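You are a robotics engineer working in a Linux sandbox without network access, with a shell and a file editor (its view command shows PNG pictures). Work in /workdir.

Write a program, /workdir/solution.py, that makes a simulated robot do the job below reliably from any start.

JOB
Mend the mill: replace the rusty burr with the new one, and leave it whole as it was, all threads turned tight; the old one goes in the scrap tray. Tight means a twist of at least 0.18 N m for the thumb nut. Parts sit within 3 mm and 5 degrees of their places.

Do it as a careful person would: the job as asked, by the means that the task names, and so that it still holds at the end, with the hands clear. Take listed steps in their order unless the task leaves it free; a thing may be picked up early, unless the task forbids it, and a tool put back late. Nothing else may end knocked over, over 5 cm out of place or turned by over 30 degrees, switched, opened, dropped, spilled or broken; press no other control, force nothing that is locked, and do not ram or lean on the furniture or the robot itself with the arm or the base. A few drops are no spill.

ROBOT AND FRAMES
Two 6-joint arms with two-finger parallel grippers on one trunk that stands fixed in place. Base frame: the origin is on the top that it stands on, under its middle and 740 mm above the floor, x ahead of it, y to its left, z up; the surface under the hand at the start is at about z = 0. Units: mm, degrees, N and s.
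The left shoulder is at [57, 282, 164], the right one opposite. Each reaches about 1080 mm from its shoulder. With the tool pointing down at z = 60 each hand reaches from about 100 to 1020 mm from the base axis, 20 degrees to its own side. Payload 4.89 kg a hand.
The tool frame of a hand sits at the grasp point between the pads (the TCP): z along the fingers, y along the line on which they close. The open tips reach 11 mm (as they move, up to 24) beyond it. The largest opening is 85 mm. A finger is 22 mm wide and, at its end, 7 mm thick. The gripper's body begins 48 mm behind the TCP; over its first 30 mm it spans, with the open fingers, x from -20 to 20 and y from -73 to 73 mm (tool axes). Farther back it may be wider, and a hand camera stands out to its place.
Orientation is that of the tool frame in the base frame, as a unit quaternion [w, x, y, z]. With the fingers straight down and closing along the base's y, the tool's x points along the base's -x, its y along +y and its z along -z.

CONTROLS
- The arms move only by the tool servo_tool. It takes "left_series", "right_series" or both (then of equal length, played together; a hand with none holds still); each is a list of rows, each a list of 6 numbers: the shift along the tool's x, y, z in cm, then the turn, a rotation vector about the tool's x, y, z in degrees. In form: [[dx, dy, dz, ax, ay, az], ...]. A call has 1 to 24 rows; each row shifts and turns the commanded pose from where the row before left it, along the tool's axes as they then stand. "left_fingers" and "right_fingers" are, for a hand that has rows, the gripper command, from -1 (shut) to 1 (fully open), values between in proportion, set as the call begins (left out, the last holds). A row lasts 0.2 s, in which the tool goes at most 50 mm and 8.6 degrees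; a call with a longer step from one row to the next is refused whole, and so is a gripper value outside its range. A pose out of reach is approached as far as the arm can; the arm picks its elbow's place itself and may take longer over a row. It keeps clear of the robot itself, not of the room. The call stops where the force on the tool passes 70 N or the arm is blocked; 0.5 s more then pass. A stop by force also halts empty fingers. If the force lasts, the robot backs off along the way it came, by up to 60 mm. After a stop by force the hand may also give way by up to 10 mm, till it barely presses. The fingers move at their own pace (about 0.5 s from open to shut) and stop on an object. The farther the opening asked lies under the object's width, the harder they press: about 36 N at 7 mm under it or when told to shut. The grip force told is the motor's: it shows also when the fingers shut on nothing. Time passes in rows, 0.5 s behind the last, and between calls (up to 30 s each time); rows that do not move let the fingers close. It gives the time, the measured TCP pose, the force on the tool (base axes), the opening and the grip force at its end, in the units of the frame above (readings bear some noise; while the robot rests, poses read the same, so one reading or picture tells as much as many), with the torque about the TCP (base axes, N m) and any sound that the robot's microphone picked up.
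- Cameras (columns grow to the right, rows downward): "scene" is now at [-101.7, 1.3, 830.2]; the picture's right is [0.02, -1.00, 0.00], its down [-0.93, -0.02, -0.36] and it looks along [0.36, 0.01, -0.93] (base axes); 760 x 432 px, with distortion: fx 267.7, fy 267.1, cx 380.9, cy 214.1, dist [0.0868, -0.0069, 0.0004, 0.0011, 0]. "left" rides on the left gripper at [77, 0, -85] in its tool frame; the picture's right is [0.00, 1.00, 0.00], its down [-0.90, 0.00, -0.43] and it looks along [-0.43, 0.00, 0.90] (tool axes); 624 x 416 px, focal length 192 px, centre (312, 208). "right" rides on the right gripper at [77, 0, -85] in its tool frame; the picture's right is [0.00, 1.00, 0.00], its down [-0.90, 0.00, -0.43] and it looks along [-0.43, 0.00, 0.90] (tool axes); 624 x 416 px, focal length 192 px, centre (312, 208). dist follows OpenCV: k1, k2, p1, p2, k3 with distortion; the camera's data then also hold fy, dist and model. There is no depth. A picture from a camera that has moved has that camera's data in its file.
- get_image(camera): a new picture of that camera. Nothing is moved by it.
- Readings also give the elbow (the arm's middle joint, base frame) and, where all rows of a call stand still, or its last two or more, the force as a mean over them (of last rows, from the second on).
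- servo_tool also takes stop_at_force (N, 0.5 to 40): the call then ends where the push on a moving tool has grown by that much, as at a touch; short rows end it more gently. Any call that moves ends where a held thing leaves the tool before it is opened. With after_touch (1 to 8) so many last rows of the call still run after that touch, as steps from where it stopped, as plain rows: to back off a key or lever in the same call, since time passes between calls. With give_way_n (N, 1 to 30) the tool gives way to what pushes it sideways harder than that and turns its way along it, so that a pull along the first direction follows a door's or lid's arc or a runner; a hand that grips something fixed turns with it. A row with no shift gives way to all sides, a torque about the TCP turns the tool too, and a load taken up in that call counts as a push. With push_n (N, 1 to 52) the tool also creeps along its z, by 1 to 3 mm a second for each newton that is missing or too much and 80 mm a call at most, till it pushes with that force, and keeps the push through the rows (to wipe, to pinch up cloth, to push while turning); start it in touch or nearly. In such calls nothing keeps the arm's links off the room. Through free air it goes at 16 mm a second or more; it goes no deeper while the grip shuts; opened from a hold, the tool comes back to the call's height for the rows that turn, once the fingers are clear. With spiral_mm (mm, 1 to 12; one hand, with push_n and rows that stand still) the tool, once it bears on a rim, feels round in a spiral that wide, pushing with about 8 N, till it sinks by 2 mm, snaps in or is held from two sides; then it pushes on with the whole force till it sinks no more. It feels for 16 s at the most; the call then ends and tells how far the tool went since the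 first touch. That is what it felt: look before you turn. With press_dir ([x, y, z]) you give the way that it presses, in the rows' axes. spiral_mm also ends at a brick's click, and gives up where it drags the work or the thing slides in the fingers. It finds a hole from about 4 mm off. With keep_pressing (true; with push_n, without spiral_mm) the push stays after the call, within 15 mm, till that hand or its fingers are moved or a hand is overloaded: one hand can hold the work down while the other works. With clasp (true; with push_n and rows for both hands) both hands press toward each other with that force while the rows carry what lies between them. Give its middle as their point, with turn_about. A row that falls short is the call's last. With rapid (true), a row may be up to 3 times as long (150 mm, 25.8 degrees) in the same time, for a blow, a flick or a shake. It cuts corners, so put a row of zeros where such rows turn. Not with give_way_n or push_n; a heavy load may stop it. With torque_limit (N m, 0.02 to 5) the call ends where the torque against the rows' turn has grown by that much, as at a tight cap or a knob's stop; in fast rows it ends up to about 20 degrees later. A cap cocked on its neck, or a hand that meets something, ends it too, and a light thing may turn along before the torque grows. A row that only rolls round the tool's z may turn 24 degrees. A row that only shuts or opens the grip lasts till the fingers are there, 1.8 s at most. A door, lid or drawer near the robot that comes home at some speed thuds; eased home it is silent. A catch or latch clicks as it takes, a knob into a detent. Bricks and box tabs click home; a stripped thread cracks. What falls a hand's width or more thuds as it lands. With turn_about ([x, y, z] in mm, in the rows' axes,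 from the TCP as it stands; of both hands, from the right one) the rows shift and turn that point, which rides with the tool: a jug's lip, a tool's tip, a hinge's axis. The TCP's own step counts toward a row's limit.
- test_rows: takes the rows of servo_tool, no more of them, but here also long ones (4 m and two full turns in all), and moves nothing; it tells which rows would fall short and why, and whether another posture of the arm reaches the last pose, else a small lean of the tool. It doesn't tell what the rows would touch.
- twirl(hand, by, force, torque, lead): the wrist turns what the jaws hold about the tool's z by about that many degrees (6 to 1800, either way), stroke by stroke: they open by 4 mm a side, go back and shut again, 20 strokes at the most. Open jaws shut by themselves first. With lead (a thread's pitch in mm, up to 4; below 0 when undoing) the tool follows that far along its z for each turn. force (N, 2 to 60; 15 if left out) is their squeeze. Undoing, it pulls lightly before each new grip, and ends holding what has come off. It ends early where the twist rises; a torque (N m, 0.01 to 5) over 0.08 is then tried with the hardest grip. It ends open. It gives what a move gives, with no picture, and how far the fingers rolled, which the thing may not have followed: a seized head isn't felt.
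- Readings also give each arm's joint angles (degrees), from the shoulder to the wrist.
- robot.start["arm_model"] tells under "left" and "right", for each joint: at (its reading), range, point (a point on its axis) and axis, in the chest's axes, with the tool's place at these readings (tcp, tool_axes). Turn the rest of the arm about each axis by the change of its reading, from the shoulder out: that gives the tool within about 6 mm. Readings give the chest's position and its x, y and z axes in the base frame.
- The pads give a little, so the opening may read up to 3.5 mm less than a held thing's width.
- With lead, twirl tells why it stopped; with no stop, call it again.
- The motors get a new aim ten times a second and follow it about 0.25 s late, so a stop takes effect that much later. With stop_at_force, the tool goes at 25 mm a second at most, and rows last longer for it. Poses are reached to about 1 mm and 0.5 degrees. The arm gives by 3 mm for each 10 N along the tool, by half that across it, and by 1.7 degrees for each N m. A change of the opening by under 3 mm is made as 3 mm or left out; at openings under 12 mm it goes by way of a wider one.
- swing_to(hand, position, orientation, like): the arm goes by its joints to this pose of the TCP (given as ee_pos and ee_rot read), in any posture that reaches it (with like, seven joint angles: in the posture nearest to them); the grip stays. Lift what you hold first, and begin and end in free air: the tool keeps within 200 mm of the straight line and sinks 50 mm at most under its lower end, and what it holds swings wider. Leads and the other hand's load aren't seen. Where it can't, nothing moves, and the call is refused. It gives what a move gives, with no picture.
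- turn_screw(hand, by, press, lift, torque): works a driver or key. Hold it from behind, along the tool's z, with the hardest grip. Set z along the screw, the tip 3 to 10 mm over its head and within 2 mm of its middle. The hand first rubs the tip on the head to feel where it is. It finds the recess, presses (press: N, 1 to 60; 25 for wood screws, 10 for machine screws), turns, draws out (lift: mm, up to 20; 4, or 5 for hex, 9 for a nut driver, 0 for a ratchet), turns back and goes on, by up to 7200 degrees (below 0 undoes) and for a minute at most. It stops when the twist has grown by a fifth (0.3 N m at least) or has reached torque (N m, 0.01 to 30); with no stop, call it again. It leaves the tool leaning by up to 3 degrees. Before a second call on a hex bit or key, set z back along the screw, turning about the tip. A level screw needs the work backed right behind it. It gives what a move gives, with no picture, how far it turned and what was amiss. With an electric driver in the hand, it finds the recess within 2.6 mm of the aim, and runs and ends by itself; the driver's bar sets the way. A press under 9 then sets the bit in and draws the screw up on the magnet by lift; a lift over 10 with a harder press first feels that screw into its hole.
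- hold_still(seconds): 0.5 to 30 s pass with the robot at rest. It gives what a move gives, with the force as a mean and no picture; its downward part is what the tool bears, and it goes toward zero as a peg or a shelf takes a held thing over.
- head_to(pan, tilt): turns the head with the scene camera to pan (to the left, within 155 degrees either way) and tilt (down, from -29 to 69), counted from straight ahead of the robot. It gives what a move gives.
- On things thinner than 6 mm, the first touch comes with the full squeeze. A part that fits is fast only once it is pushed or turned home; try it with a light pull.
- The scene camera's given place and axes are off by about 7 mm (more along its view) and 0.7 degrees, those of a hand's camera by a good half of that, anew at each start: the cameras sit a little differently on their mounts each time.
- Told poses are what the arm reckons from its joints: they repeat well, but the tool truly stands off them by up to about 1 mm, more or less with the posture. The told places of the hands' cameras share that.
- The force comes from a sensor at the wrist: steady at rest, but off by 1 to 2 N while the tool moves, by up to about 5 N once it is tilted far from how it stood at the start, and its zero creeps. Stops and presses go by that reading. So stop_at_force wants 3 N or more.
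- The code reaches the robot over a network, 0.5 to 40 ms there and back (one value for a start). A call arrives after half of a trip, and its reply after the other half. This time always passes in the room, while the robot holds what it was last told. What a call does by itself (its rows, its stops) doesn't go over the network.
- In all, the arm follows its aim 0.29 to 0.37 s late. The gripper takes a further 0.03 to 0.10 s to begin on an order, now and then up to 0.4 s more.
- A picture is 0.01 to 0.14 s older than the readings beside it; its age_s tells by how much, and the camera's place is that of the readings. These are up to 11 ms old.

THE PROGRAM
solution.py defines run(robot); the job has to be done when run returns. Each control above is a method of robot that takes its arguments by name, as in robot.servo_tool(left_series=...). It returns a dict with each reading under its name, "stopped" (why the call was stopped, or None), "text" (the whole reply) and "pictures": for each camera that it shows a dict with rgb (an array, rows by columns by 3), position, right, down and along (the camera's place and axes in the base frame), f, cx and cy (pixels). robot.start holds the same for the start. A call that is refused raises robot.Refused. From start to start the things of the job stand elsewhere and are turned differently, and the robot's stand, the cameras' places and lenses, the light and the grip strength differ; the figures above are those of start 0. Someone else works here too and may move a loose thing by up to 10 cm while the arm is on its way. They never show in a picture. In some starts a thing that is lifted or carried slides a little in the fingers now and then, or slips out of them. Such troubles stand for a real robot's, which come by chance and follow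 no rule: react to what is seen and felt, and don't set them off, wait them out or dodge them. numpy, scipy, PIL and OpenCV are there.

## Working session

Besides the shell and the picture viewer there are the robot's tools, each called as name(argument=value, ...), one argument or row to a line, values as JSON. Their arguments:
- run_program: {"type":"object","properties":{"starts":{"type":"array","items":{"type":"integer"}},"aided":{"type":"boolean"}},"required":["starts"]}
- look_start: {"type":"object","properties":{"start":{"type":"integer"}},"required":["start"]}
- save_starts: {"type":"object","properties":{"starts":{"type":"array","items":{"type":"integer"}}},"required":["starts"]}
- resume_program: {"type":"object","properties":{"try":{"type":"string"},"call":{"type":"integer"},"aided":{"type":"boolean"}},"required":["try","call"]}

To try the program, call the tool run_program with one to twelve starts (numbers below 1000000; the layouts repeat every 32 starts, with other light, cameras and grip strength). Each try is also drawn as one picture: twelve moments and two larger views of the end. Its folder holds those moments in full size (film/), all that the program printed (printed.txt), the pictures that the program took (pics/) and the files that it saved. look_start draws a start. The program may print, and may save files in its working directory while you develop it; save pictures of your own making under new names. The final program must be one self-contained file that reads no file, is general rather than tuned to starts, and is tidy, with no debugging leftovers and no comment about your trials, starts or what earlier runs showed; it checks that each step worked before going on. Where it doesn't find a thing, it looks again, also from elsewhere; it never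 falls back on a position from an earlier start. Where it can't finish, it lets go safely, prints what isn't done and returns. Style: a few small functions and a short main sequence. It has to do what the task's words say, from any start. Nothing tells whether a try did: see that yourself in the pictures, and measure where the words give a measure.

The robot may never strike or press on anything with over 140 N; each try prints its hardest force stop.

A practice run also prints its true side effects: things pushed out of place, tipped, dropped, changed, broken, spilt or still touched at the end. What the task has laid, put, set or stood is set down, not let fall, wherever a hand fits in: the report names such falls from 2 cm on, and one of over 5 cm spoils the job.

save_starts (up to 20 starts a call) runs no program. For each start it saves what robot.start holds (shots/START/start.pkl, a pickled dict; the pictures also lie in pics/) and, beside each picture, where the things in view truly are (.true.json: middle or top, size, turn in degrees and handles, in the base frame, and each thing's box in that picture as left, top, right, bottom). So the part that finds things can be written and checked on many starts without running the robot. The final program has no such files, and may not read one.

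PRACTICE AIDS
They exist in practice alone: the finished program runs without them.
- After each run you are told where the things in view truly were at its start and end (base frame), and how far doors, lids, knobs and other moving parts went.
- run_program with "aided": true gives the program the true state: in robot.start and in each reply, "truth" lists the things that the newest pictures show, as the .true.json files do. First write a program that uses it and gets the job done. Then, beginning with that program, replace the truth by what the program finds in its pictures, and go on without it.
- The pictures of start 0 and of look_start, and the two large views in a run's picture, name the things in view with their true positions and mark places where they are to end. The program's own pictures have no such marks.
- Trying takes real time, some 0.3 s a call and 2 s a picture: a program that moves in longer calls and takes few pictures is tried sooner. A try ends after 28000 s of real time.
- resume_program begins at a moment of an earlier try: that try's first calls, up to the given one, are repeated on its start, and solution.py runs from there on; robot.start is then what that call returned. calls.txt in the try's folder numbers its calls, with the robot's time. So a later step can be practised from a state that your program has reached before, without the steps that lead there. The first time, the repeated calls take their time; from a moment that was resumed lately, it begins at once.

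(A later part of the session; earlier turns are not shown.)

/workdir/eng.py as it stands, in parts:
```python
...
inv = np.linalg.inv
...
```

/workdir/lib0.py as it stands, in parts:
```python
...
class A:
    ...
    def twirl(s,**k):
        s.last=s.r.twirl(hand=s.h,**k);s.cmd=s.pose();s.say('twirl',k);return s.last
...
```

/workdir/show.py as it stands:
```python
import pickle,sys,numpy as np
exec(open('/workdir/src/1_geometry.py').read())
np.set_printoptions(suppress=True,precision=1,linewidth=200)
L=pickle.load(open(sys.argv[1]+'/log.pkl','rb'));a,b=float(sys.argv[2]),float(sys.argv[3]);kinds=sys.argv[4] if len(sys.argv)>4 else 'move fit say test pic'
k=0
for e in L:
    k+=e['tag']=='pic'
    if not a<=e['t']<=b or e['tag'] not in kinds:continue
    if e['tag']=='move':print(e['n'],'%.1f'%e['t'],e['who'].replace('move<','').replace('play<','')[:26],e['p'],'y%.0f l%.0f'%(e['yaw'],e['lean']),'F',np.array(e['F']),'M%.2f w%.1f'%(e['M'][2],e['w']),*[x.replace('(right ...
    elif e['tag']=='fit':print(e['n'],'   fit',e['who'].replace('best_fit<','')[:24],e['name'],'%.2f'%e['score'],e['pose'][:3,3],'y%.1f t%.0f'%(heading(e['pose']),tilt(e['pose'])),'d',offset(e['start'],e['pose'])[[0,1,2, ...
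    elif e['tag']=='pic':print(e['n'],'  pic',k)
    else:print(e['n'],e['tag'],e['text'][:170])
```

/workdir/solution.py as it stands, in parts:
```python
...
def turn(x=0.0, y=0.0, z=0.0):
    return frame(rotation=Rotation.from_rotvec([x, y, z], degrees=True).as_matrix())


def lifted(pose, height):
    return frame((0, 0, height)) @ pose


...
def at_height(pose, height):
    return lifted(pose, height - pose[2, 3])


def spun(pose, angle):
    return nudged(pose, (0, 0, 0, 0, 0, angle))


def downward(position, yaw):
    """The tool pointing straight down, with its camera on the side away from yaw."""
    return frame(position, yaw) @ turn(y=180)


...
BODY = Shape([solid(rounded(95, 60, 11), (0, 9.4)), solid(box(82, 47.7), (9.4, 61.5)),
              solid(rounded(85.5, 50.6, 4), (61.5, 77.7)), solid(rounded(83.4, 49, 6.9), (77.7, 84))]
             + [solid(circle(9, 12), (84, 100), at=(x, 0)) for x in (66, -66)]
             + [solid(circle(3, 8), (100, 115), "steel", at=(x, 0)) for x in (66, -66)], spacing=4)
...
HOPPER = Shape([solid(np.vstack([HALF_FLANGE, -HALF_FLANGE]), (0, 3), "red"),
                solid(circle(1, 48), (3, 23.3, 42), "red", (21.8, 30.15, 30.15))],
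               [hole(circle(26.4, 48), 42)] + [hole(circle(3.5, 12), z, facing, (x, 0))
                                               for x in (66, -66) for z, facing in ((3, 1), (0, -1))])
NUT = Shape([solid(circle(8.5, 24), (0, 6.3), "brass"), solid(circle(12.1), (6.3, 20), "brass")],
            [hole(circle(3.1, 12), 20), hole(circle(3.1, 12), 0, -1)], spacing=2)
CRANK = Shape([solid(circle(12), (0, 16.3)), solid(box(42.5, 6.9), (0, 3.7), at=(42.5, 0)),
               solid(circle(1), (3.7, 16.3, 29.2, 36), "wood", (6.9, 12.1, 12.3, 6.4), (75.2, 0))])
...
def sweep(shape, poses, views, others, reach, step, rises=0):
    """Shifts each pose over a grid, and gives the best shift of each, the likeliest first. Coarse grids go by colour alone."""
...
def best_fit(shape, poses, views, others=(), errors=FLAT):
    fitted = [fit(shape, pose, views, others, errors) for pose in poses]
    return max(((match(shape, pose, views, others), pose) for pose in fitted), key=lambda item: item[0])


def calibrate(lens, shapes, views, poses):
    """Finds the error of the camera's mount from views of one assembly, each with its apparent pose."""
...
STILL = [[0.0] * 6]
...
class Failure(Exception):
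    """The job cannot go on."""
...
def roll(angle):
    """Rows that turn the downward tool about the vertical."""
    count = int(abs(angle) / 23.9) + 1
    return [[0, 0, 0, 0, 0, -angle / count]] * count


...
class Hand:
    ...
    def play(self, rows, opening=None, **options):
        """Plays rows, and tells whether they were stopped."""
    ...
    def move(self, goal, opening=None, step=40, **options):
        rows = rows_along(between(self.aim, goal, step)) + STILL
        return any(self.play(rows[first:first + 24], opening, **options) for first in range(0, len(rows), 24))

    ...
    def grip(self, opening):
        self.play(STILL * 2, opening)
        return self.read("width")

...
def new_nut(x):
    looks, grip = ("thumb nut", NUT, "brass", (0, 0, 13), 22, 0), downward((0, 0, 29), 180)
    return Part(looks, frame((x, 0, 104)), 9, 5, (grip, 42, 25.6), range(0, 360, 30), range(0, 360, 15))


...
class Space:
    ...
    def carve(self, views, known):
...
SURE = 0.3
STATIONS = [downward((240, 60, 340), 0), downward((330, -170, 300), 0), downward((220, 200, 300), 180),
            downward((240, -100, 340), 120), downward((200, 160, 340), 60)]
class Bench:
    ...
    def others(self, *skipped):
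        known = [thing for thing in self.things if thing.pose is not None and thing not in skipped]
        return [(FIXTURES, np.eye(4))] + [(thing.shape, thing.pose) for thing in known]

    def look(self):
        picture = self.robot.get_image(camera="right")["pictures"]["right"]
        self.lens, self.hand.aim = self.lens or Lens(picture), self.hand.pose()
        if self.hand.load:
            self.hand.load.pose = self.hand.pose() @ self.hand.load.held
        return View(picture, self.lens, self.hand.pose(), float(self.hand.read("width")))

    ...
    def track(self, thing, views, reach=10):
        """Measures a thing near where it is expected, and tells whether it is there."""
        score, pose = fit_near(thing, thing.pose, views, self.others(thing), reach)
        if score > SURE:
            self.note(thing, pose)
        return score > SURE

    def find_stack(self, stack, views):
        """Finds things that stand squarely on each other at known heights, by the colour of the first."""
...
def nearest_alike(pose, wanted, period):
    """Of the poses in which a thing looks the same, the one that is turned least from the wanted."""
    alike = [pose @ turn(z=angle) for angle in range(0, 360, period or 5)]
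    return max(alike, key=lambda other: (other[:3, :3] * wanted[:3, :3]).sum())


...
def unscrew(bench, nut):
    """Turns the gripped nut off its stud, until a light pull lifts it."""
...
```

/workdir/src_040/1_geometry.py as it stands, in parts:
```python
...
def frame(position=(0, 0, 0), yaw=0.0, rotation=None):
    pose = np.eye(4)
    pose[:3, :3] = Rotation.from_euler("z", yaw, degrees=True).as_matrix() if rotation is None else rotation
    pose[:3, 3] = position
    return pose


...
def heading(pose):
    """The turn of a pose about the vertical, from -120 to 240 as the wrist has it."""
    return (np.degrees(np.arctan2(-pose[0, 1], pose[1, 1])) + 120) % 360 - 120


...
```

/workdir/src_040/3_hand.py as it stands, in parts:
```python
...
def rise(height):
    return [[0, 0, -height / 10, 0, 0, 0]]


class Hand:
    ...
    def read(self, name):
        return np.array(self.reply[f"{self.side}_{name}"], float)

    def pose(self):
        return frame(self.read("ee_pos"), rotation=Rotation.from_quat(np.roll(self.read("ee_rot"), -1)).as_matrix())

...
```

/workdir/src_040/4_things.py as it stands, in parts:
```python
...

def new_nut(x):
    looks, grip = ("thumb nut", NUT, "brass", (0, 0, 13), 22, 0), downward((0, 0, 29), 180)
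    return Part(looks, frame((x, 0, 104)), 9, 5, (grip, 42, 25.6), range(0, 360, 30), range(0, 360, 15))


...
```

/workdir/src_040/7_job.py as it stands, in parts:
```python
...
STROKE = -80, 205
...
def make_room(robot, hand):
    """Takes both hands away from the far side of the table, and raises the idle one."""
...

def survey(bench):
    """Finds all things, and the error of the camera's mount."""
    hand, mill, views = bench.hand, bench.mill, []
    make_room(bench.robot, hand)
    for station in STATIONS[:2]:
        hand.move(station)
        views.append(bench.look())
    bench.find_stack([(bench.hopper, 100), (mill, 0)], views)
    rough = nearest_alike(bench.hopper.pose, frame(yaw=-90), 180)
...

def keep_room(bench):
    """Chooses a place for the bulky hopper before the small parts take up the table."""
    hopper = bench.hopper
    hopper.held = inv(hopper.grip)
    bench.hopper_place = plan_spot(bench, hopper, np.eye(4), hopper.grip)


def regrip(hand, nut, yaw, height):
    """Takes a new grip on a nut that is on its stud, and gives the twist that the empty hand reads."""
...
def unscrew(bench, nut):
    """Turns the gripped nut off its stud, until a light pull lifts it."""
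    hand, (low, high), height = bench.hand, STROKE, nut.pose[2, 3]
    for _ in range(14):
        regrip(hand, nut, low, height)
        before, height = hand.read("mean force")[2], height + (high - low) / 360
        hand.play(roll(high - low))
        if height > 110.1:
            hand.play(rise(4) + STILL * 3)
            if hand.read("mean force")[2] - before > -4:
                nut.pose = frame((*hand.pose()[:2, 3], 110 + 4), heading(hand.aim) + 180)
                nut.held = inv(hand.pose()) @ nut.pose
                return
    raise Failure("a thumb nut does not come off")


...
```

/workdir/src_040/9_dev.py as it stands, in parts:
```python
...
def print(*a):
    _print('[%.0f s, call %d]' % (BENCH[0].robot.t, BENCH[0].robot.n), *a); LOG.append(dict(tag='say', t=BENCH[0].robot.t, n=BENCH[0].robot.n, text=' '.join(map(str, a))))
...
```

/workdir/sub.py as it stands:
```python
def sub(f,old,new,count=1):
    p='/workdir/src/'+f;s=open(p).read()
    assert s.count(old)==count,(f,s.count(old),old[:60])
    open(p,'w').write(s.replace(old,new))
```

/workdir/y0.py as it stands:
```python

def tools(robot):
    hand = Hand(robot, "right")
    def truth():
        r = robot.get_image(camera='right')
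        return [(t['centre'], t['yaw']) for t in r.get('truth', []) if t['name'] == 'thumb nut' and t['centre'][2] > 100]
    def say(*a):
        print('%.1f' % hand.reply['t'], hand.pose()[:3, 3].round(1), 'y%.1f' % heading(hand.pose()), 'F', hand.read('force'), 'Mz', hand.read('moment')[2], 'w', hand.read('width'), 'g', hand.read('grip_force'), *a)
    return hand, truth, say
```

resume_program(
  try="041_start208",
  call=93,
  aided=true,
)

```text
start 208: the program ran to its end; ended at 259 s after 31 calls; force stops 0; side effects: mill nut0 is still touched; picture: runs/047_start208/film.png
truly, at the start (base frame, mm): mill body middle [169.0, 148.0, 58.0], turned -109.0 degrees; new burr middle [227.0, -122.0, 31.0], turned -74.0 degrees; cone shaft middle [169.0, 148.0, 113.0], turned -109.0 degrees; red hopper middle [169.0, 148.0, 121.0], turned -109.0 degrees; mill crank middle [157.0, 111.0, 164.0], turned -109.0 degrees; thumb nut middle [190.0, 211.0, 114.0], turned -109.0 degrees; thumb nut middle [148.0, 86.0, 114.0], turned -109.0 degrees; rusty burr middle [169.0, 148.0, 89.0], turned -109.0 degrees; scrap tray top [229.0, 366.0, 4.0], turned -76.0 degrees; leaflet middle [499.0, 138.0, 133.0], turned -83.0 degrees; scrap tray middle [229.0, 366.0, 14.0], turned -76.0 degrees
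truly, at the end (base frame, mm): mill body middle [169.0, 148.0, 58.0], turned -108.0 degrees; new burr middle [227.0, -122.0, 31.0], turned -74.0 degrees; cone shaft middle [169.0, 148.0, 113.0], turned -108.0 degrees; red hopper middle [169.0, 148.0, 121.0], turned -108.0 degrees; mill crank middle [135.0, -45.0, 18.0], turned -120.0 degrees; thumb nut middle [190.0, 210.0, 115.0], turned 113.0 degrees; thumb nut middle [240.0, -16.0, 10.0], turned -77.0 degrees; rusty burr middle [169.0, 148.0, 89.0], turned -108.0 degrees; scrap tray top [229.0, 366.0, 4.0], turned -76.0 degrees; scrap tray middle [229.0, 366.0, 14.0], turned -76.0 degrees; leaflet middle [499.0, 138.0, 133.0], turned -83.0 degrees; maple block middle [227.0, -122.0, 10.0], turned -74.0 degrees; teal lunch box middle [600.0, 140.0, 609.0], turned -90.0 degrees; yellow pot lid middle [524.0, 506.0, 590.0], turned 90.0 degrees; bamboo tray middle [600.0, 460.0, 585.0], turned 0.0 degrees
188.9 [190.2 209.8 132.9] y-79.6 F [-2.1 -0.3  0.1] Mz 0.02 w 26.0 g 40.6 [([190.0, 210.0, 114.0], -138.0)]
194.3 [190.4 210.4 132.1] y9.9 F [-0.6  3.9 -0.1] Mz -0.29 w 26.0 g 40.8 [([190.0, 210.0, 114.0], -138.0)]
200.6 [190.2 209.7 132.1] y100.0 F [ 0.2  1.  -2.2] Mz -0.22 w 26.0 g 41.1 [([190.0, 210.0, 114.0], -137.0)]
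206.0 [190.5 210.4 132.3] y189.6 F [ 1.2  1.3 -2.3] Mz -0.24 w 26.0 g 40.5 [([190.0, 210.0, 114.0], -136.0)]
218.0 [190.1 210.4 132. ] y10.0 F [-0.4  4.   0.4] Mz -0.28 w 25.5 g 40.9 [([190.0, 210.0, 114.0], -136.0)]
224.2 [190.2 209.5 132. ] y99.8 F [-0.7 -0.1 -2. ] Mz -0.17 w 25.5 g 40.6 [([190.0, 210.0, 114.0], -135.0)]
229.6 [190.1 210.6 132.2] y189.8 F [-0.5  4.  -4. ] Mz -0.29 w 25.5 g 40.7 [([190.0, 210.0, 114.0], -134.0)]
242.0 [190.6 210.6 132.3] y10.3 F [-0.5  4.2 -0.1] Mz -0.02 w 25.5 g 41.1 [([190.0, 210.0, 114.0], -69.0)]
247.4 [189.8 211.3 132.7] y100.3 F [-1.   6.5  0. ] Mz -0.02 w 25.2 g 40.8 [([190.0, 210.0, 114.0], 22.0)]
252.8 [189.2 210.5 132.8] y190.4 F [-3.6  1.5  0. ] Mz -0.03 w 25.2 g 41.0 [([190.0, 210.0, 115.0], 113.0)]
```

```bash
cd /workdir && cat > y1.py <<'EOF'
def run(robot):
    hand, truth, say = tools(robot)
    for k in range(3):
        hand.reply = robot.twirl(hand='right', by=-120, force=60, torque=1.5, lead=-1)
        print([l[:200] for l in hand.reply['text'].split('\n') if not l.startswith(('t:', 'left_', 'right_', 'chest', 'head pan', 'right joints', 'left joints'))])
        say(truth())
EOF
cat src/[1-8]_*.py y0.py y1.py > solution.py
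```

```text
(no output)
```

resume_program(
  try="041_start208",
  call=93,
  aided=true,
)

```text
start 208: the program ran to its end; ended at 230 s after 6 calls; force stops 0; side effects: none; picture: runs/048_start208/film.png
truly, at the start (base frame, mm): mill body middle [169.0, 148.0, 58.0], turned -109.0 degrees; new burr middle [227.0, -122.0, 31.0], turned -74.0 degrees; cone shaft middle [169.0, 148.0, 113.0], turned -109.0 degrees; red hopper middle [169.0, 148.0, 121.0], turned -109.0 degrees; mill crank middle [157.0, 111.0, 164.0], turned -109.0 degrees; thumb nut middle [190.0, 211.0, 114.0], turned -109.0 degrees; thumb nut middle [148.0, 86.0, 114.0], turned -109.0 degrees; rusty burr middle [169.0, 148.0, 89.0], turned -109.0 degrees; scrap tray top [229.0, 366.0, 4.0], turned -76.0 degrees; leaflet middle [499.0, 138.0, 133.0], turned -83.0 degrees; scrap tray middle [229.0, 366.0, 14.0], turned -76.0 degrees
truly, at the end (base frame, mm): mill body middle [169.0, 148.0, 58.0], turned -108.0 degrees; new burr middle [227.0, -122.0, 31.0], turned -74.0 degrees; cone shaft middle [169.0, 148.0, 113.0], turned -108.0 degrees; red hopper middle [169.0, 148.0, 121.0], turned -108.0 degrees; mill crank middle [135.0, -45.0, 18.0], turned -120.0 degrees; thumb nut middle [190.0, 211.0, 114.0], turned -137.0 degrees; thumb nut middle [240.0, -16.0, 10.0], turned -77.0 degrees; rusty burr middle [169.0, 148.0, 89.0], turned -108.0 degrees; scrap tray top [229.0, 366.0, 4.0], turned -76.0 degrees; scrap tray middle [229.0, 366.0, 14.0], turned -76.0 degrees; leaflet middle [499.0, 138.0, 133.0], turned -83.0 degrees; maple block middle [227.0, -122.0, 10.0], turned -74.0 degrees; teal lunch box middle [600.0, 140.0, 609.0], turned -90.0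 degrees; yellow pot lid middle [524.0, 506.0, 590.0], turned 90.0 degrees; bamboo tray middle [600.0, 460.0, 585.0], turned 0.0 degrees
['fingers rolled: -120.0', 'strokes: 2']
194.2 [190.7 210.6 132.1] y191.5 F [-0.2 -0.5  0.1] Mz 0.01 w 38.5 g 0.1 [([190.0, 210.0, 114.0], -138.0)]
['fingers rolled: -120.0', 'strokes: 2']
212.2 [190.7 210.6 131.8] y190.7 F [-0.3  0.   0.2] Mz 0.0 w 38.5 g 0.0 [([190.0, 210.0, 114.0], -137.0)]
['fingers rolled: -120.0', 'strokes: 2']
230.5 [191.2 210.7 131.7] y189.8 F [-0.2 -0.1  0.1] Mz 0.0 w 38.5 g 0.1 [([190.0, 211.0, 114.0], -137.0)]
```

```bash
cd /workdir && cat > y1.py <<'EOF'
def run(robot):
    hand, truth, say = tools(robot)
    nut = new_nut(66)
    hand.play(roll(15) + STILL)
    hand.grip(0); say(truth())
    for k in range(14):
        hand.play(roll(1.5) + STILL); say(truth() if k % 2 else '')
EOF
cat src/[1-8]_*.py y0.py y1.py > solution.py
```

```text
(no output)
```

resume_program(
  try="041_start208",
  call=91,
  aided=true,
)

```text
start 208: the program ran to its end; ended at 199 s after 24 calls; force stops 0; side effects: mill nut0 is still touched; picture: runs/049_start208/film.png
truly, at the start (base frame, mm): mill body middle [169.0, 148.0, 58.0], turned -109.0 degrees; new burr middle [227.0, -122.0, 31.0], turned -74.0 degrees; cone shaft middle [169.0, 148.0, 113.0], turned -109.0 degrees; red hopper middle [169.0, 148.0, 121.0], turned -109.0 degrees; mill crank middle [157.0, 111.0, 164.0], turned -109.0 degrees; thumb nut middle [190.0, 211.0, 114.0], turned -109.0 degrees; thumb nut middle [148.0, 86.0, 114.0], turned -109.0 degrees; rusty burr middle [169.0, 148.0, 89.0], turned -109.0 degrees; scrap tray top [229.0, 366.0, 4.0], turned -76.0 degrees; leaflet middle [499.0, 138.0,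 133.0], turned -83.0 degrees; scrap tray middle [229.0, 366.0, 14.0], turned -76.0 degrees
truly, at the end (base frame, mm): mill body middle [169.0, 148.0, 58.0], turned -108.0 degrees; new burr middle [227.0, -122.0, 31.0], turned -74.0 degrees; cone shaft middle [169.0, 148.0, 113.0], turned -108.0 degrees; red hopper middle [169.0, 148.0, 121.0], turned -108.0 degrees; mill crank middle [135.0, -45.0, 18.0], turned -120.0 degrees; thumb nut middle [190.0, 210.0, 114.0], turned -87.0 degrees; thumb nut middle [240.0, -16.0, 10.0], turned -77.0 degrees; rusty burr middle [169.0, 148.0, 89.0], turned -108.0 degrees; scrap tray top [229.0, 366.0, 4.0], turned -76.0 degrees; scrap tray middle [229.0, 366.0, 14.0], turned -76.0 degrees; leaflet middle [499.0, 138.0, 133.0], turned -83.0 degrees; maple block middle [227.0, -122.0, 10.0], turned -74.0 degrees; teal lunch box middle [600.0, 140.0, 609.0], turned -90.0 degrees; yellow pot lid middle [524.0, 506.0, 590.0], turned 90.0 degrees; bamboo tray middle [600.0, 460.0, 585.0], turned 0.0 degrees
185.1 [190.2 210.1 132.8] y86.5 F [-2.5  0.6  0.7] Mz 0.04 w 24.7 g 41.3 [([190.0, 210.0, 114.0], -108.0)]
186.2 [189.9 210.1 132.7] y87.9 F [-1.8  3.5  0.5] Mz -0.05 w 25.2 g 41.4 
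187.2 [189.9 210.1 132.7] y89.4 F [-0.9 -1.   1.9] Mz -0.04 w 25.2 g 40.9 [([190.0, 210.0, 114.0], -106.0)]
188.2 [189.9 210.1 132.7] y90.9 F [0.  0.2 0.4] Mz -0.02 w 25.2 g 41.1 
189.1 [189.9 210.1 132.7] y92.4 F [-0.2 -0.2  0.5] Mz -0.01 w 25.2 g 40.9 [([190.0, 210.0, 114.0], -103.0)]
190.1 [189.9 210.1 132.7] y93.9 F [-0.4 -0.4  0.7] Mz 0.0 w 25.2 g 40.5 
191.1 [190.  210.1 132.7] y95.5 F [-0.6 -0.4  0.5] Mz 0.0 w 25.2 g 41.2 [([190.0, 210.0, 114.0], -100.0)]
192.1 [190.  210.1 132.7] y97.0 F [-0.4 -0.4  0.3] Mz 0.0 w 25.2 g 41.1 
193.1 [190.  210.1 132.7] y98.6 F [-0.4 -0.6  0.4] Mz 0.0 w 25.2 g 40.7 [([190.0, 210.0, 114.0], -96.0)]
194.1 [190.  210.1 132.7] y100.1 F [-0.4 -0.2  0.4] Mz -0.01 w 25.2 g 40.5 
195.1 [190.  210.1 132.7] y101.6 F [-0.2 -0.1  0.5] Mz -0.01 w 25.2 g 40.7 [([190.0, 210.0, 114.0], -93.0)]
196.1 [190.  210.1 132.7] y103.1 F [-0.1  0.1  0.3] Mz 0.0 w 25.2 g 40.6 
197.1 [190.  210.1 132.7] y104.7 F [ 0.  -0.1  0.1] Mz 0.0 w 25.2 g 40.9 [([190.0, 210.0, 114.0], -90.0)]
198.1 [190.  210.1 132.7] y106.3 F [-0.1 -0.1  0.1] Mz 0.0 w 25.2 g 40.7 
199.1 [190.  210.1 132.7] y107.6 F [-0.4 -0.4 -0.2] Mz -0.01 w 25.2 g 41.4 [([190.0, 210.0, 114.0], -87.0)]
```

resume_program(
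  try="041_start208",
  call=41,
  aided=true,
)

```text
start 208: the program ran to its end; ended at 102 s after 24 calls; force stops 0; side effects: mill nut1 is still touched; picture: runs/050_start208/film.png
truly, at the start (base frame, mm): mill body middle [169.0, 148.0, 58.0], turned -109.0 degrees; new burr middle [227.0, -122.0, 31.0], turned -74.0 degrees; cone shaft middle [169.0, 148.0, 113.0], turned -109.0 degrees; red hopper middle [169.0, 148.0, 121.0], turned -109.0 degrees; mill crank middle [157.0, 111.0, 164.0], turned -109.0 degrees; thumb nut middle [190.0, 211.0, 114.0], turned -109.0 degrees; thumb nut middle [148.0, 86.0, 114.0], turned -109.0 degrees; rusty burr middle [169.0, 148.0, 89.0], turned -109.0 degrees; scrap tray top [229.0, 366.0, 4.0], turned -76.0 degrees; leaflet middle [499.0, 138.0, 133.0], turned -83.0 degrees; scrap tray middle [229.0, 366.0, 14.0], turned -76.0 degrees
truly, at the end (base frame, mm): mill body middle [169.0, 148.0, 58.0], turned -109.0 degrees; new burr middle [227.0, -122.0, 31.0], turned -74.0 degrees; red hopper middle [169.0, 148.0, 121.0], turned -109.0 degrees; mill crank middle [135.0, -45.0, 18.0], turned -120.0 degrees; thumb nut middle [190.0, 211.0, 114.0], turned -109.0 degrees; thumb nut middle [148.0, 85.0, 114.0], turned -88.0 degrees; rusty burr middle [169.0, 148.0, 89.0], turned -109.0 degrees; scrap tray top [229.0, 366.0, 4.0], turned -76.0 degrees; maple block middle [227.0, -122.0, 10.0], turned -74.0 degrees; scrap tray middle [229.0, 366.0, 14.0], turned -76.0 degrees; leaflet middle [499.0, 138.0, 133.0], turned -83.0 degrees
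88.5 [148.1  85.5 133.5] y86.2 F [-3.  -0.3  1.8] Mz -0.01 w 25.2 g 41.1 [([190.0, 211.0, 114.0], -109.0), ([148.0, 85.0, 114.0], -109.0)]
89.5 [148.1  85.5 133.5] y87.6 F [-3.9 -1.8  1.3] Mz -0.04 w 25.2 g 40.4 
90.5 [148.1  85.5 133.5] y89.2 F [-3.9 -1.2  0.8] Mz -0.03 w 25.2 g 40.8 [([190.0, 211.0, 114.0], -109.0), ([148.0, 85.0, 114.0], -106.0)]
91.4 [148.1  85.5 133.5] y90.6 F [-3.8 -1.3  0.7] Mz -0.04 w 25.2 g 40.3 
92.4 [148.1  85.5 133.5] y92.3 F [-3.8 -1.5  1.1] Mz -0.03 w 25.2 g 40.5 [([190.0, 211.0, 114.0], -109.0), ([148.0, 85.0, 114.0], -103.0)]
93.4 [148.1  85.5 133.5] y93.8 F [-3.3 -1.3  1.1] Mz -0.02 w 25.2 g 40.8 
94.4 [148.1  85.5 133.5] y95.3 F [-3.7 -0.9  0.4] Mz -0.02 w 25.2 g 40.9 [([190.0, 211.0, 114.0], -109.0), ([148.0, 85.0, 114.0], -100.0)]
95.4 [148.1  85.5 133.5] y96.8 F [-4.  -1.4  0.5] Mz -0.03 w 25.2 g 40.5 
96.4 [148.1  85.5 133.5] y98.3 F [-3.7 -1.4  0.9] Mz -0.04 w 25.2 g 40.6 [([190.0, 211.0, 114.0], -109.0), ([148.0, 85.0, 114.0], -97.0)]
97.4 [148.1  85.5 133.5] y99.8 F [-4.3 -1.3  0.4] Mz -0.03 w 25.2 g 41.2 
98.4 [148.1  85.5 133.5] y101.0 F [-4.2 -1.4  0.5] Mz -0.02 w 25.2 g 40.7 [([190.0, 211.0, 114.0], -109.0), ([148.0, 85.0, 114.0], -94.0)]
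99.4 [148.1  85.6 133.5] y102.5 F [-4.  -1.6  0.9] Mz -0.03 w 25.2 g 40.3 
100.4 [148.2  85.6 133.5] y104.0 F [-4.1 -1.5  0.7] Mz -0.03 w 25.2 g 40.8 [([190.0, 211.0, 114.0], -109.0), ([148.0, 85.0, 114.0], -91.0)]
101.4 [148.2  85.6 133.5] y105.5 F [-4.3 -1.5  0.8] Mz -0.03 w 25.2 g 40.6 
102.4 [148.2  85.6 133.5] y107.1 F [-4.2 -1.7  1. ] Mz -0.04 w 25.2 g 41.0 [([190.0, 211.0, 114.0], -109.0), ([148.0, 85.0, 114.0], -88.0)]
```

```bash
cd /workdir && python3 - <<'EOF'
from sub import sub
sub('4_things.py', '''def new_nut(x):
    looks, grip''', '''def new_nut(x):
    """A thumb nut has twelve sides. It is gripped by its flats, as fingers that shut on its corners can jerk it tighter."""
    looks, grip''')
sub('4_things.py', "(grip, 42, 25.6), range(0, 360, 30), range(0, 360, 15))", "(grip, 42, 25.6), range(15, 360, 30), range(0, 360, 15))")
sub('7_job.py', '''    """Turns the gripped nut off its stud, until a light pull lifts it."""
    hand, (low, high), height = bench.hand, STROKE, nut.pose[2, 3]
    for _ in range(14):
        regrip(hand, nut, low, height)
        before, height = hand.read("mean force")[2], height + (high - low) / 360
        hand.play(roll(high - low))
        if height > 110.1:
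            hand.play(rise(4) + STILL * 3)
            if hand.read("mean force")[2] - before > -4:
                nut.pose = frame((*hand.pose()[:2, 3], 110 + 4), heading(hand.aim) + 180)
                nut.held = inv(hand.pose()) @ nut.pose
                return
    raise''', '''    """Turns the gripped nut off its stud, until a light pull lifts it. A stiff one takes some strokes before it follows."""
    hand, (low, high), height = bench.hand, STROKE, nut.pose[2, 3]
    for _ in range(40):
        before, stroke = hand.read("mean force")[2], high - heading(hand.aim)
        hand.play(roll(stroke))
        height += stroke / 360
        if height > 110.1:
            hand.play(rise(4) + STILL * 3)
            if hand.read("mean force")[2] - before > -4:
                nut.pose = frame((*hand.pose()[:2, 3], 110 + 4), heading(hand.aim) + 180)
                nut.held = inv(hand.pose()) @ nut.pose
                return
        regrip(hand, nut, low, height)
    raise''')
EOF
python3 show.py runs/042_start208 255 282 move | cut -c1-150;  python3 show.py runs/042_start208 150 175 move | cut -c1-150
```

```text
120 255.7 grip<regrip [190.5 209.3 137.6] y-80 l0 F [-2.7 -0.3  0.6] M0.00 w26.0
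121 258.7 unscrew<fetch [189.1 209.7 138.1] y205 l0 F [-6.6 -0.5  2.4] M-0.02 w26.0
122 260.3 grip<regrip [189.  209.7 138.1] y206 l0 F [-0.3 -0.1  0. ] M0.00 w35.6
123 263.7 regrip<unscrew [191.3 209.2 139. ] y-80 l0 F [-0.3  0.1  0. ] M0.01 w35.6
124 264.9 grip<regrip [190.5 209.1 139. ] y-80 l0 F [-3.2 -0.4  0.5] M0.02 w25.2
125 267.8 unscrew<fetch [189.4 209.9 139.3] y206 l0 F [-6.2  1.   2.8] M-0.01 w25.2
126 269.2 unscrew<fetch [189.8 209.6 141.6] y206 l0 F [-4.8  2.2 -1.2] M0.01 w25.2
127 270.8 lift_off [191.3 209.1 157.9] y205 l0 F [-0.5 -0.1 -0.7] M0.00 w25.2
130 275.2 arrive [301.8 179.6 157.6] y150 l0 F [-0.4  0.2 -0.3] M0.00 w25.2
131 277.0 arrive [301.5 180.   45.8] y150 l0 F [-0.5  0.  -0.1] M0.02 w25.2
132 278.8 set_down [301.  180.   29.1] y150 l0 F [-0.3 -0.3  0.6] M0.02 w25.2 stopped in row 7 : the force on the tool changed by as much as was asked
133 280.0 grip<release [301.  180.   29.1] y150 l0 F [-0.4 -0.2  0.2] M0.02 w42.4
134 281.6 release [301.3 179.6  73.7] y150 l0 F [-0.2  0.3 -0.3] M0.00 w42.4
68 151.3 grip<regrip [147.8  85.  137.2] y205 l0 F [-0.2 -0.2  0.2] M0.00 w35.9
69 154.7 regrip<unscrew [149.1  84.8 137.4] y-80 l0 F [-0.2 -0.1 -0.4] M0.00 w35.9
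70 155.9 grip<regrip [148.2  84.5 137.5] y-80 l0 F [-2.7 -0.4  0.2] M0.02 w26.0
71 158.8 unscrew<fetch [147.8  84.9 138.3] y205 l0 F [-4.4  1.9  3.1] M-0.02 w26.0
72 160.4 grip<regrip [147.7  84.9 138.2] y205 l0 F [-0.1 -0.5  0.4] M0.00 w35.6
73 163.8 regrip<unscrew [149.   84.7 138. ] y-80 l0 F [ 0.  -0.4  0.3] M0.00 w35.6
74 165.0 grip<regrip [148.3  84.7 137.9] y-80 l0 F [-2.7 -0.2  0.8] M0.01 w25.2
75 168.0 unscrew<fetch [148.1  84.8 138.4] y205 l0 F [-4.2  1.7  0.3] M0.01 w25.2
76 169.4 unscrew<fetch [148.3  84.5 141.1] y205 l0 F [-3.4  2.3 -1.7] M-0.01 w25.2
77 171.0 lift_off [149.5  84.6 156.4] y205 l0 F [-0.6  0.1 -0.7] M-0.01 w25.2
```

```bash
cd /workdir && cat > y1.py <<'EOF'
def run(robot):
    hand, truth, say = tools(robot)
    nut = new_nut(66); nut.pose = frame((190, 210, 104), -109)
    class B: pass
    bench = B(); bench.hand = hand
    hand.grip(0); say(truth())
    unscrew(bench, nut); say(truth())
    hand.move(lifted(hand.aim, 15), step=5, stop_at_force=20); say(truth())
EOF
cat src/[1-8]_*.py y0.py y1.py > solution.py
```

```text
(no output)
```

resume_program(
  try="041_start208",
  call=93,
  aided=true,
)

```text
start 208: the program ran to its end; ended at 336 s after 74 calls; force stops 0; side effects: mill nut0 is still touched; picture: runs/051_start208/film.png
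truly, at the start (base frame, mm): mill body middle [169.0, 148.0, 58.0], turned -109.0 degrees; new burr middle [227.0, -122.0, 31.0], turned -74.0 degrees; cone shaft middle [169.0, 148.0, 113.0], turned -109.0 degrees; red hopper middle [169.0, 148.0, 121.0], turned -109.0 degrees; mill crank middle [157.0, 111.0, 164.0], turned -109.0 degrees; thumb nut middle [190.0, 211.0, 114.0], turned -109.0 degrees; thumb nut middle [148.0, 86.0, 114.0], turned -109.0 degrees; rusty burr middle [169.0, 148.0, 89.0], turned -109.0 degrees; scrap tray top [229.0, 366.0, 4.0], turned -76.0 degrees; leaflet middle [499.0, 138.0, 133.0], turned -83.0 degrees; scrap tray middle [229.0, 366.0, 14.0], turned -76.0 degrees
truly, at the end (base frame, mm): mill body middle [169.0, 148.0, 58.0], turned -108.0 degrees; new burr middle [227.0, -122.0, 31.0], turned -74.0 degrees; cone shaft middle [169.0, 148.0, 113.0], turned -108.0 degrees; red hopper middle [169.0, 148.0, 121.0], turned -108.0 degrees; mill crank middle [135.0, -45.0, 18.0], turned -120.0 degrees; thumb nut middle [191.0, 210.0, 139.0], turned 71.0 degrees; thumb nut middle [240.0, -16.0, 10.0], turned -77.0 degrees; rusty burr middle [169.0, 148.0, 89.0], turned -108.0 degrees; scrap tray top [229.0, 366.0, 4.0], turned -76.0 degrees; scrap tray middle [229.0, 366.0, 14.0], turned -76.0 degrees; leaflet middle [499.0, 138.0, 133.0], turned -83.0 degrees; maple block middle [227.0, -122.0, 10.0], turned -74.0 degrees; teal lunch box middle [600.0, 140.0, 609.0], turned -90.0 degrees; yellow pot lid middle [524.0, 506.0, 590.0], turned 90.0 degrees; bamboo tray middle [600.0, 460.0, 585.0], turned 0.0 degrees
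185.2 [190.1 210.1 132.4] y71.4 F [-3.3  0.7  0.5] Mz 0.0 w 26.0 g 41.0 [([190.0, 210.0, 114.0], -138.0)]
334.3 [190.8 209.3 143.4] y205.2 F [-0.8  0.1  0. ] Mz 0.0 w 25.2 g 40.3 [([191.0, 210.0, 124.0], 71.0)]
335.9 [191.  209.3 158.1] y205.2 F [-0.2 -0.1 -0.5] Mz 0.0 w 25.2 g 40.9 [([191.0, 210.0, 139.0], 71.0)]
```

```bash
cd /workdir && python3 - <<'EOF'
s = open('src/7_job.py').read()
a, b = s.index('def survey(bench):'), s.index('def keep_room(bench):')
new = '''def measure_mill(bench):
    """Measures the mill, its parts and the error of the camera's mount from close by. Gives the pictures, if they bear it out."""
    hand, mill, crank, close, apparent = bench.hand, bench.mill, bench.crank, [], []
    rough = nearest_alike(bench.hopper.pose, frame(yaw=-90), 180)
    for yaw, height in ((20, 240), (120, 215), (200, 240), (heading(rough) + 180, 215)):
        hand.move(downward((*rough[:2, 3], height), yaw))
        close.append(bench.look())
        starts = sweep(HOPPER, [spun(rough, angle) for angle in range(-12, 13, 3)], close[-1:], [], 20, 1.5)
        apparent.append(at_height(best_fit(HOPPER, starts[:2], close[-1:])[1], 0))
    mill.pose = calibrate(bench.lens, [(BODY, np.eye(4)), (HOPPER, bench.hopper.seat), (CRANK, crank.seat @ turn(y=3))]
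                          + [(NUT, nut.seat) for nut in bench.nuts], close, apparent)
    mill.pose = nearest_alike(mill.pose, frame(yaw=-90), 180)
    for part in (bench.hopper, bench.rusty, *bench.nuts):
        part.pose, part.mounted = mill.pose @ part.seat, True
    turned = [mill.pose @ crank.seat @ turn(z=angle) @ turn(y=3) for angle in range(0, 360, 3)]
    score, pose = best_fit(CRANK, sweep(CRANK, turned, close, bench.others(), 2, 1)[:2], close, bench.others())
    if score < SURE or not bench.track(bench.hopper, close):
        return []
    crank.seat = crank.seat @ turn(z=heading(pose) - heading(mill.pose))
    crank.pose, bench.shaft.pose = pose, at_height(mill.pose @ crank.seat, 0)
    crank.mounted = bench.shaft.mounted = True
    return close


def find_mill(bench):
    """Finds the mill from above and measures it, afresh if that does not work out. Gives the pictures."""
    for _ in range(3):
        views, bench.lens = [], None
        for thing in bench.things:
            thing.pose, thing.mounted = None, False
        for station in STATIONS[:2]:
            bench.hand.move(station)
            views.append(bench.look())
        bench.find_stack([(bench.hopper, 100), (bench.mill, 0)], views)
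        close = measure_mill(bench)
        if close:
            return views + close
    raise Failure("the mill does not look as expected")


def survey(bench):
    """Finds all things, and the free space between them."""
    make_room(bench.robot, bench.hand)
    views = find_mill(bench)
    bench.find_stack([(bench.block, 0), (bench.new, 20)], views)
    bench.find_stack([(bench.tray, 0)], views)
    bench.space.carve(views, bench.others())


'''
open('src/7_job.py', 'w').write(s[:a] + new + s[b:])
EOF
cat > x6.py <<'EOF'
_mm = measure_mill; _first = []
def measure_mill(bench):
    if not _first:
        _first.append(1)
        a = np.random.default_rng(int(abs(bench.robot.start['right_ee_pos'][1]) * 10)).uniform(0.5 * np.pi, 1.5 * np.pi)
        bench.hopper.pose = frame((60 * np.cos(a) * 0.5, 70 * np.sign(np.sin(a)), 0)) @ bench.hopper.pose
    out = _mm(bench); print('measure_mill', len(out)); return out
EOF
./build.sh x6.py; awk 'length>135' solution.py | wc -l
```

```text
1540 solution.py
7
```

run_program(
  starts=[208,213,202,211],
  aided=true,
)

```text
start 208: the program ran to its end; ended at 842 s after 456 calls; force stops 0; side effects: none; picture: runs/052_start208/film.png
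truly, at the start (base frame, mm): mill body middle [169.0, 148.0, 58.0], turned -109.0 degrees; new burr middle [227.0, -122.0, 31.0], turned -74.0 degrees; cone shaft middle [169.0, 148.0, 113.0], turned -109.0 degrees; red hopper middle [169.0, 148.0, 121.0], turned -109.0 degrees; mill crank middle [157.0, 111.0, 164.0], turned -109.0 degrees; thumb nut middle [190.0, 211.0, 114.0], turned -109.0 degrees; thumb nut middle [148.0, 86.0, 114.0], turned -109.0 degrees; rusty burr middle [169.0, 148.0, 89.0], turned -109.0 degrees; scrap tray top [229.0, 366.0, 4.0], turned -76.0 degrees; leaflet middle [499.0, 138.0, 133.0], turned -83.0 degrees; scrap tray middle [229.0, 366.0, 14.0], turned -76.0 degrees
truly, at the end (base frame, mm): mill body middle [170.0, 147.0, 58.0], turned -109.0 degrees; new burr middle [170.0, 147.0, 89.0], turned -108.0 degrees; cone shaft middle [170.0, 147.0, 113.0], turned -109.0 degrees; red hopper middle [169.0, 147.0, 121.0], turned -109.0 degrees; mill crank middle [157.0, 110.0, 163.0], turned -109.0 degrees; thumb nut middle [191.0, 210.0, 114.0], turned 57.0 degrees; thumb nut middle [149.0, 85.0, 114.0], turned 80.0 degrees; rusty burr middle [226.0, 369.0, 15.0], turned 15.0 degrees; scrap tray top [229.0, 366.0, 4.0], turned -76.0 degrees; scrap tray middle [229.0, 366.0, 14.0], turned -76.0 degrees; leaflet middle [499.0, 138.0, 133.0], turned -83.0 degrees; maple block middle [227.0, -122.0, 10.0], turned -74.0 degrees
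[31 s, call 16] measure_mill 0
[58 s, call 28] measure_mill 4
[838 s, call 455] The mill is mended.

start 213: the program ran to its end; ended at 812 s after 428 calls; force stops 0; side effects: none; picture: runs/052_start213/film.png
truly, at the start (base frame, mm): mill body middle [140.0, 88.0, 58.0], turned -77.0 degrees; new burr middle [197.0, -124.0, 31.0], turned -109.0 degrees; cone shaft middle [140.0, 88.0, 113.0], turned -77.0 degrees; red hopper middle [140.0, 88.0, 121.0], turned -77.0 degrees; mill crank middle [148.0, 50.0, 164.0], turned -77.0 degrees; thumb nut middle [125.0, 152.0, 114.0], turned -77.0 degrees; thumb nut middle [155.0, 24.0, 114.0], turned -77.0 degrees; rusty burr middle [140.0, 88.0, 89.0], turned -77.0 degrees; scrap tray top [216.0, 309.0, 4.0], turned -90.0 degrees; leaflet middle [387.0, -12.0, 133.0], turned -91.0 degrees
truly, at the end (base frame, mm): mill body middle [139.0, 88.0, 58.0], turned -77.0 degrees; new burr middle [139.0, 87.0, 89.0], turned 13.0 degrees; cone shaft middle [139.0, 87.0, 113.0], turned -77.0 degrees; red hopper middle [139.0, 87.0, 121.0], turned -77.0 degrees; mill crank middle [148.0, 49.0, 164.0], turned -77.0 degrees; thumb nut middle [124.0, 152.0, 114.0], turned -32.0 degrees; thumb nut middle [153.0, 23.0, 114.0], turned 116.0 degrees; rusty burr middle [205.0, 309.0, 15.0], turned -1.0 degrees; scrap tray top [216.0, 309.0, 4.0], turned -90.0 degrees; leaflet middle [387.0, -12.0, 133.0], turned -91.0 degrees; maple block middle [197.0, -124.0, 10.0], turned -109.0 degrees; scrap tray middle [216.0, 309.0, 14.0], turned -90.0 degrees
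[30 s, call 16] measure_mill 0
[57 s, call 28] measure_mill 4
[808 s, call 427] The mill is mended.

start 202: the program ran to its end; ended at 766 s after 416 calls; force stops 0; side effects: none; picture: runs/052_start202/film.png
truly, at the start (base frame, mm): mill body middle [184.0, 81.0, 58.0], turned -78.0 degrees; new burr middle [225.0, -129.0, 31.0], turned -115.0 degrees; cone shaft middle [184.0, 80.0, 113.0], turned -78.0 degrees; red hopper middle [184.0, 81.0, 121.0], turned -78.0 degrees; mill crank middle [192.0, 42.0, 164.0], turned -78.0 degrees; thumb nut middle [170.0, 145.0, 114.0], turned -78.0 degrees; thumb nut middle [198.0, 16.0, 114.0], turned -78.0 degrees; rusty burr middle [184.0, 81.0, 89.0], turned -78.0 degrees; scrap tray top [232.0, 285.0, 4.0], turned -83.0 degrees; leaflet middle [435.0, -21.0, 133.0], turned -98.0 degrees; scrap tray middle [232.0, 285.0, 14.0], turned -83.0 degrees
truly, at the end (base frame, mm): mill body middle [183.0, 81.0, 58.0], turned -78.0 degrees; new burr middle [183.0, 80.0, 89.0], turned 12.0 degrees; cone shaft middle [183.0, 80.0, 113.0], turned -76.0 degrees; red hopper middle [183.0, 80.0, 121.0], turned -78.0 degrees; mill crank middle [192.0, 42.0, 164.0], turned -76.0 degrees; thumb nut middle [169.0, 145.0, 114.0], turned 12.0 degrees; thumb nut middle [197.0, 16.0, 114.0], turned 9.0 degrees; rusty burr middle [226.0, 288.0, 15.0], turned 8.0 degrees; scrap tray top [231.0, 285.0, 4.0], turned -83.0 degrees; leaflet middle [435.0, -21.0, 133.0], turned -98.0 degrees; scrap tray middle [231.0, 285.0, 14.0], turned -83.0 degrees; maple block middle [225.0, -129.0, 10.0], turned -115.0 degrees
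[30 s, call 16] measure_mill 0
[56 s, call 28] measure_mill 4
[762 s, call 415] The mill is mended.

start 211: the program ran to its end; ended at 976 s after 495 calls; force stops 0; side effects: none; picture: runs/052_start211/film.png
truly, at the start (base frame, mm): mill body middle [181.0, 202.0, 58.0], turned -106.0 degrees; new burr middle [190.0, -38.0, 31.0], turned -84.0 degrees; cone shaft middle [181.0, 202.0, 113.0], turned -106.0 degrees; red hopper middle [181.0, 202.0, 121.0], turned -106.0 degrees; mill crank middle [171.0, 165.0, 164.0], turned -106.0 degrees; thumb nut middle [199.0, 266.0, 114.0], turned -106.0 degrees; thumb nut middle [164.0, 139.0, 114.0], turned -106.0 degrees; rusty burr middle [181.0, 202.0, 89.0], turned -106.0 degrees; scrap tray top [239.0, 403.0, 4.0], turned -78.0 degrees; leaflet middle [424.0, 178.0, 133.0], turned -93.0 degrees; scrap tray middle [239.0, 403.0, 14.0], turned -78.0 degrees
truly, at the end (base frame, mm): mill body middle [181.0, 201.0, 58.0], turned -105.0 degrees; new burr middle [181.0, 201.0, 89.0], turned -104.0 degrees; cone shaft middle [181.0, 200.0, 113.0], turned -106.0 degrees; red hopper middle [181.0, 200.0, 121.0], turned -105.0 degrees; mill crank middle [170.0, 163.0, 163.0], turned -106.0 degrees; thumb nut middle [198.0, 265.0, 114.0], turned -2.0 degrees; thumb nut middle [164.0, 137.0, 114.0], turned 64.0 degrees; rusty burr middle [233.0, 404.0, 15.0], turned 14.0 degrees; scrap tray top [239.0, 403.0, 4.0], turned -78.0 degrees; leaflet middle [424.0, 178.0, 133.0], turned -93.0 degrees; scrap tray middle [239.0, 403.0, 14.0], turned -78.0 degrees; maple block middle [190.0, -38.0, 10.0], turned -84.0 degrees
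[31 s, call 16] measure_mill 0
[59 s, call 28] measure_mill 4
[972 s, call 494] The mill is mended.
```

```bash
cd /workdir && for r in runs/052_start*; do echo $r; python3 show.py $r 0 2000 move | grep -E " (take|grip<take|unscrew|lift_off)" | awk '{ if ($3 ~ /unscrew/) n++; else { if (n) print "   unscrew calls:", n, last; n=0 }; last=$0 }' | cut -c1-130; python3 show.py $r 0 2000 move | grep -E "[0-9] tighten" | awk '{print $2, $(NF-1)}' | tr '\n' ';'; echo; done; python3 show.py runs/052_start211 0 2000 move | awk '{print $3}' | sort | uniq -c | sort -rn | head -12
```

```text
runs/052_start202
   unscrew calls: 10 90 189.0 unscrew<fetch [198.8  17.1 142.2] y205 l0 F [ 4.5 -2.1 -2.3] M0.01 w26.0
   unscrew calls: 10 141 289.3 unscrew<fetch [170.2 145.9 142.4] y205 l0 F [-0.7 -0.1 -1.1] M-0.02 w25.1
551.5 M-0.04;552.5 M0.07;553.5 M0.15;554.5 M0.17;555.4 M0.04;556.4 M0.08;557.4 M0.20;558.4 M0.17;559.4 M0.26;560.4 M0.28;672.0 M0.05;673.0 M0.26;673.9 M0.33;
runs/052_start208
   unscrew calls: 10 89 189.8 unscrew<fetch [148.2  84.8 142.5] y205 l0 F [-0.3 -0.5 -0.6] M-0.01 w25.2
   unscrew calls: 10 140 291.8 unscrew<fetch [190.  208.8 143. ] y205 l0 F [-1.6  0.1  0.6] M0.01 w25.2
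538.6 M0.06;539.6 M0.11;540.6 M0.15;542.4 M0.11;543.4 M0.22;544.4 M0.28;545.4 M0.38;650.0 M0.20;651.0 M0.06;652.0 M0.07;652.9 M0.20;653.9 M0.34;
runs/052_start211
   unscrew calls: 42 169 369.7 unscrew<fetch [165.1 139.2 145.4] y205 l0 F [ 2.7 -1.6 -1.1] M0.01 w25.2
   unscrew calls: 10 219 473.6 unscrew<fetch [198.8 267.4 143.2] y205 l0 F [ 0.3  0.  -0.3] M-0.01 w25.2
732.5 M0.07;733.5 M0.09;734.6 M0.30;846.6 M0.09;847.6 M0.13;848.7 M0.22;849.8 M0.23;850.9 M0.30;
runs/052_start213
   unscrew calls: 10 89 190.2 unscrew<fetch [154.5  23.8 141.6] y205 l0 F [ 6.  -1.1 -3.3] M-0.01 w25.2
   unscrew calls: 10 141 291.0 unscrew<fetch [123.5 151.2 142.5] y205 l0 F [ 0.1  0.2 -0.4] M-0.02 w25.2
567.9 M0.09;568.9 M0.09;570.0 M0.15;571.0 M0.23;572.0 M0.26;573.0 M0.31;680.9 M0.08;682.0 M0.17;683.0 M0.18;684.0 M0.24;685.0 M0.30;
    100 grip<regrip
     73 arrive
     52 unscrew<fetch
     32 regrip<unscrew
     20 take
     16 screw_on<fit_part
     16 regrip<screw_on
     12 insert
     10 release
     10 lift_off
     10 grip<take
     10 grip<release
```

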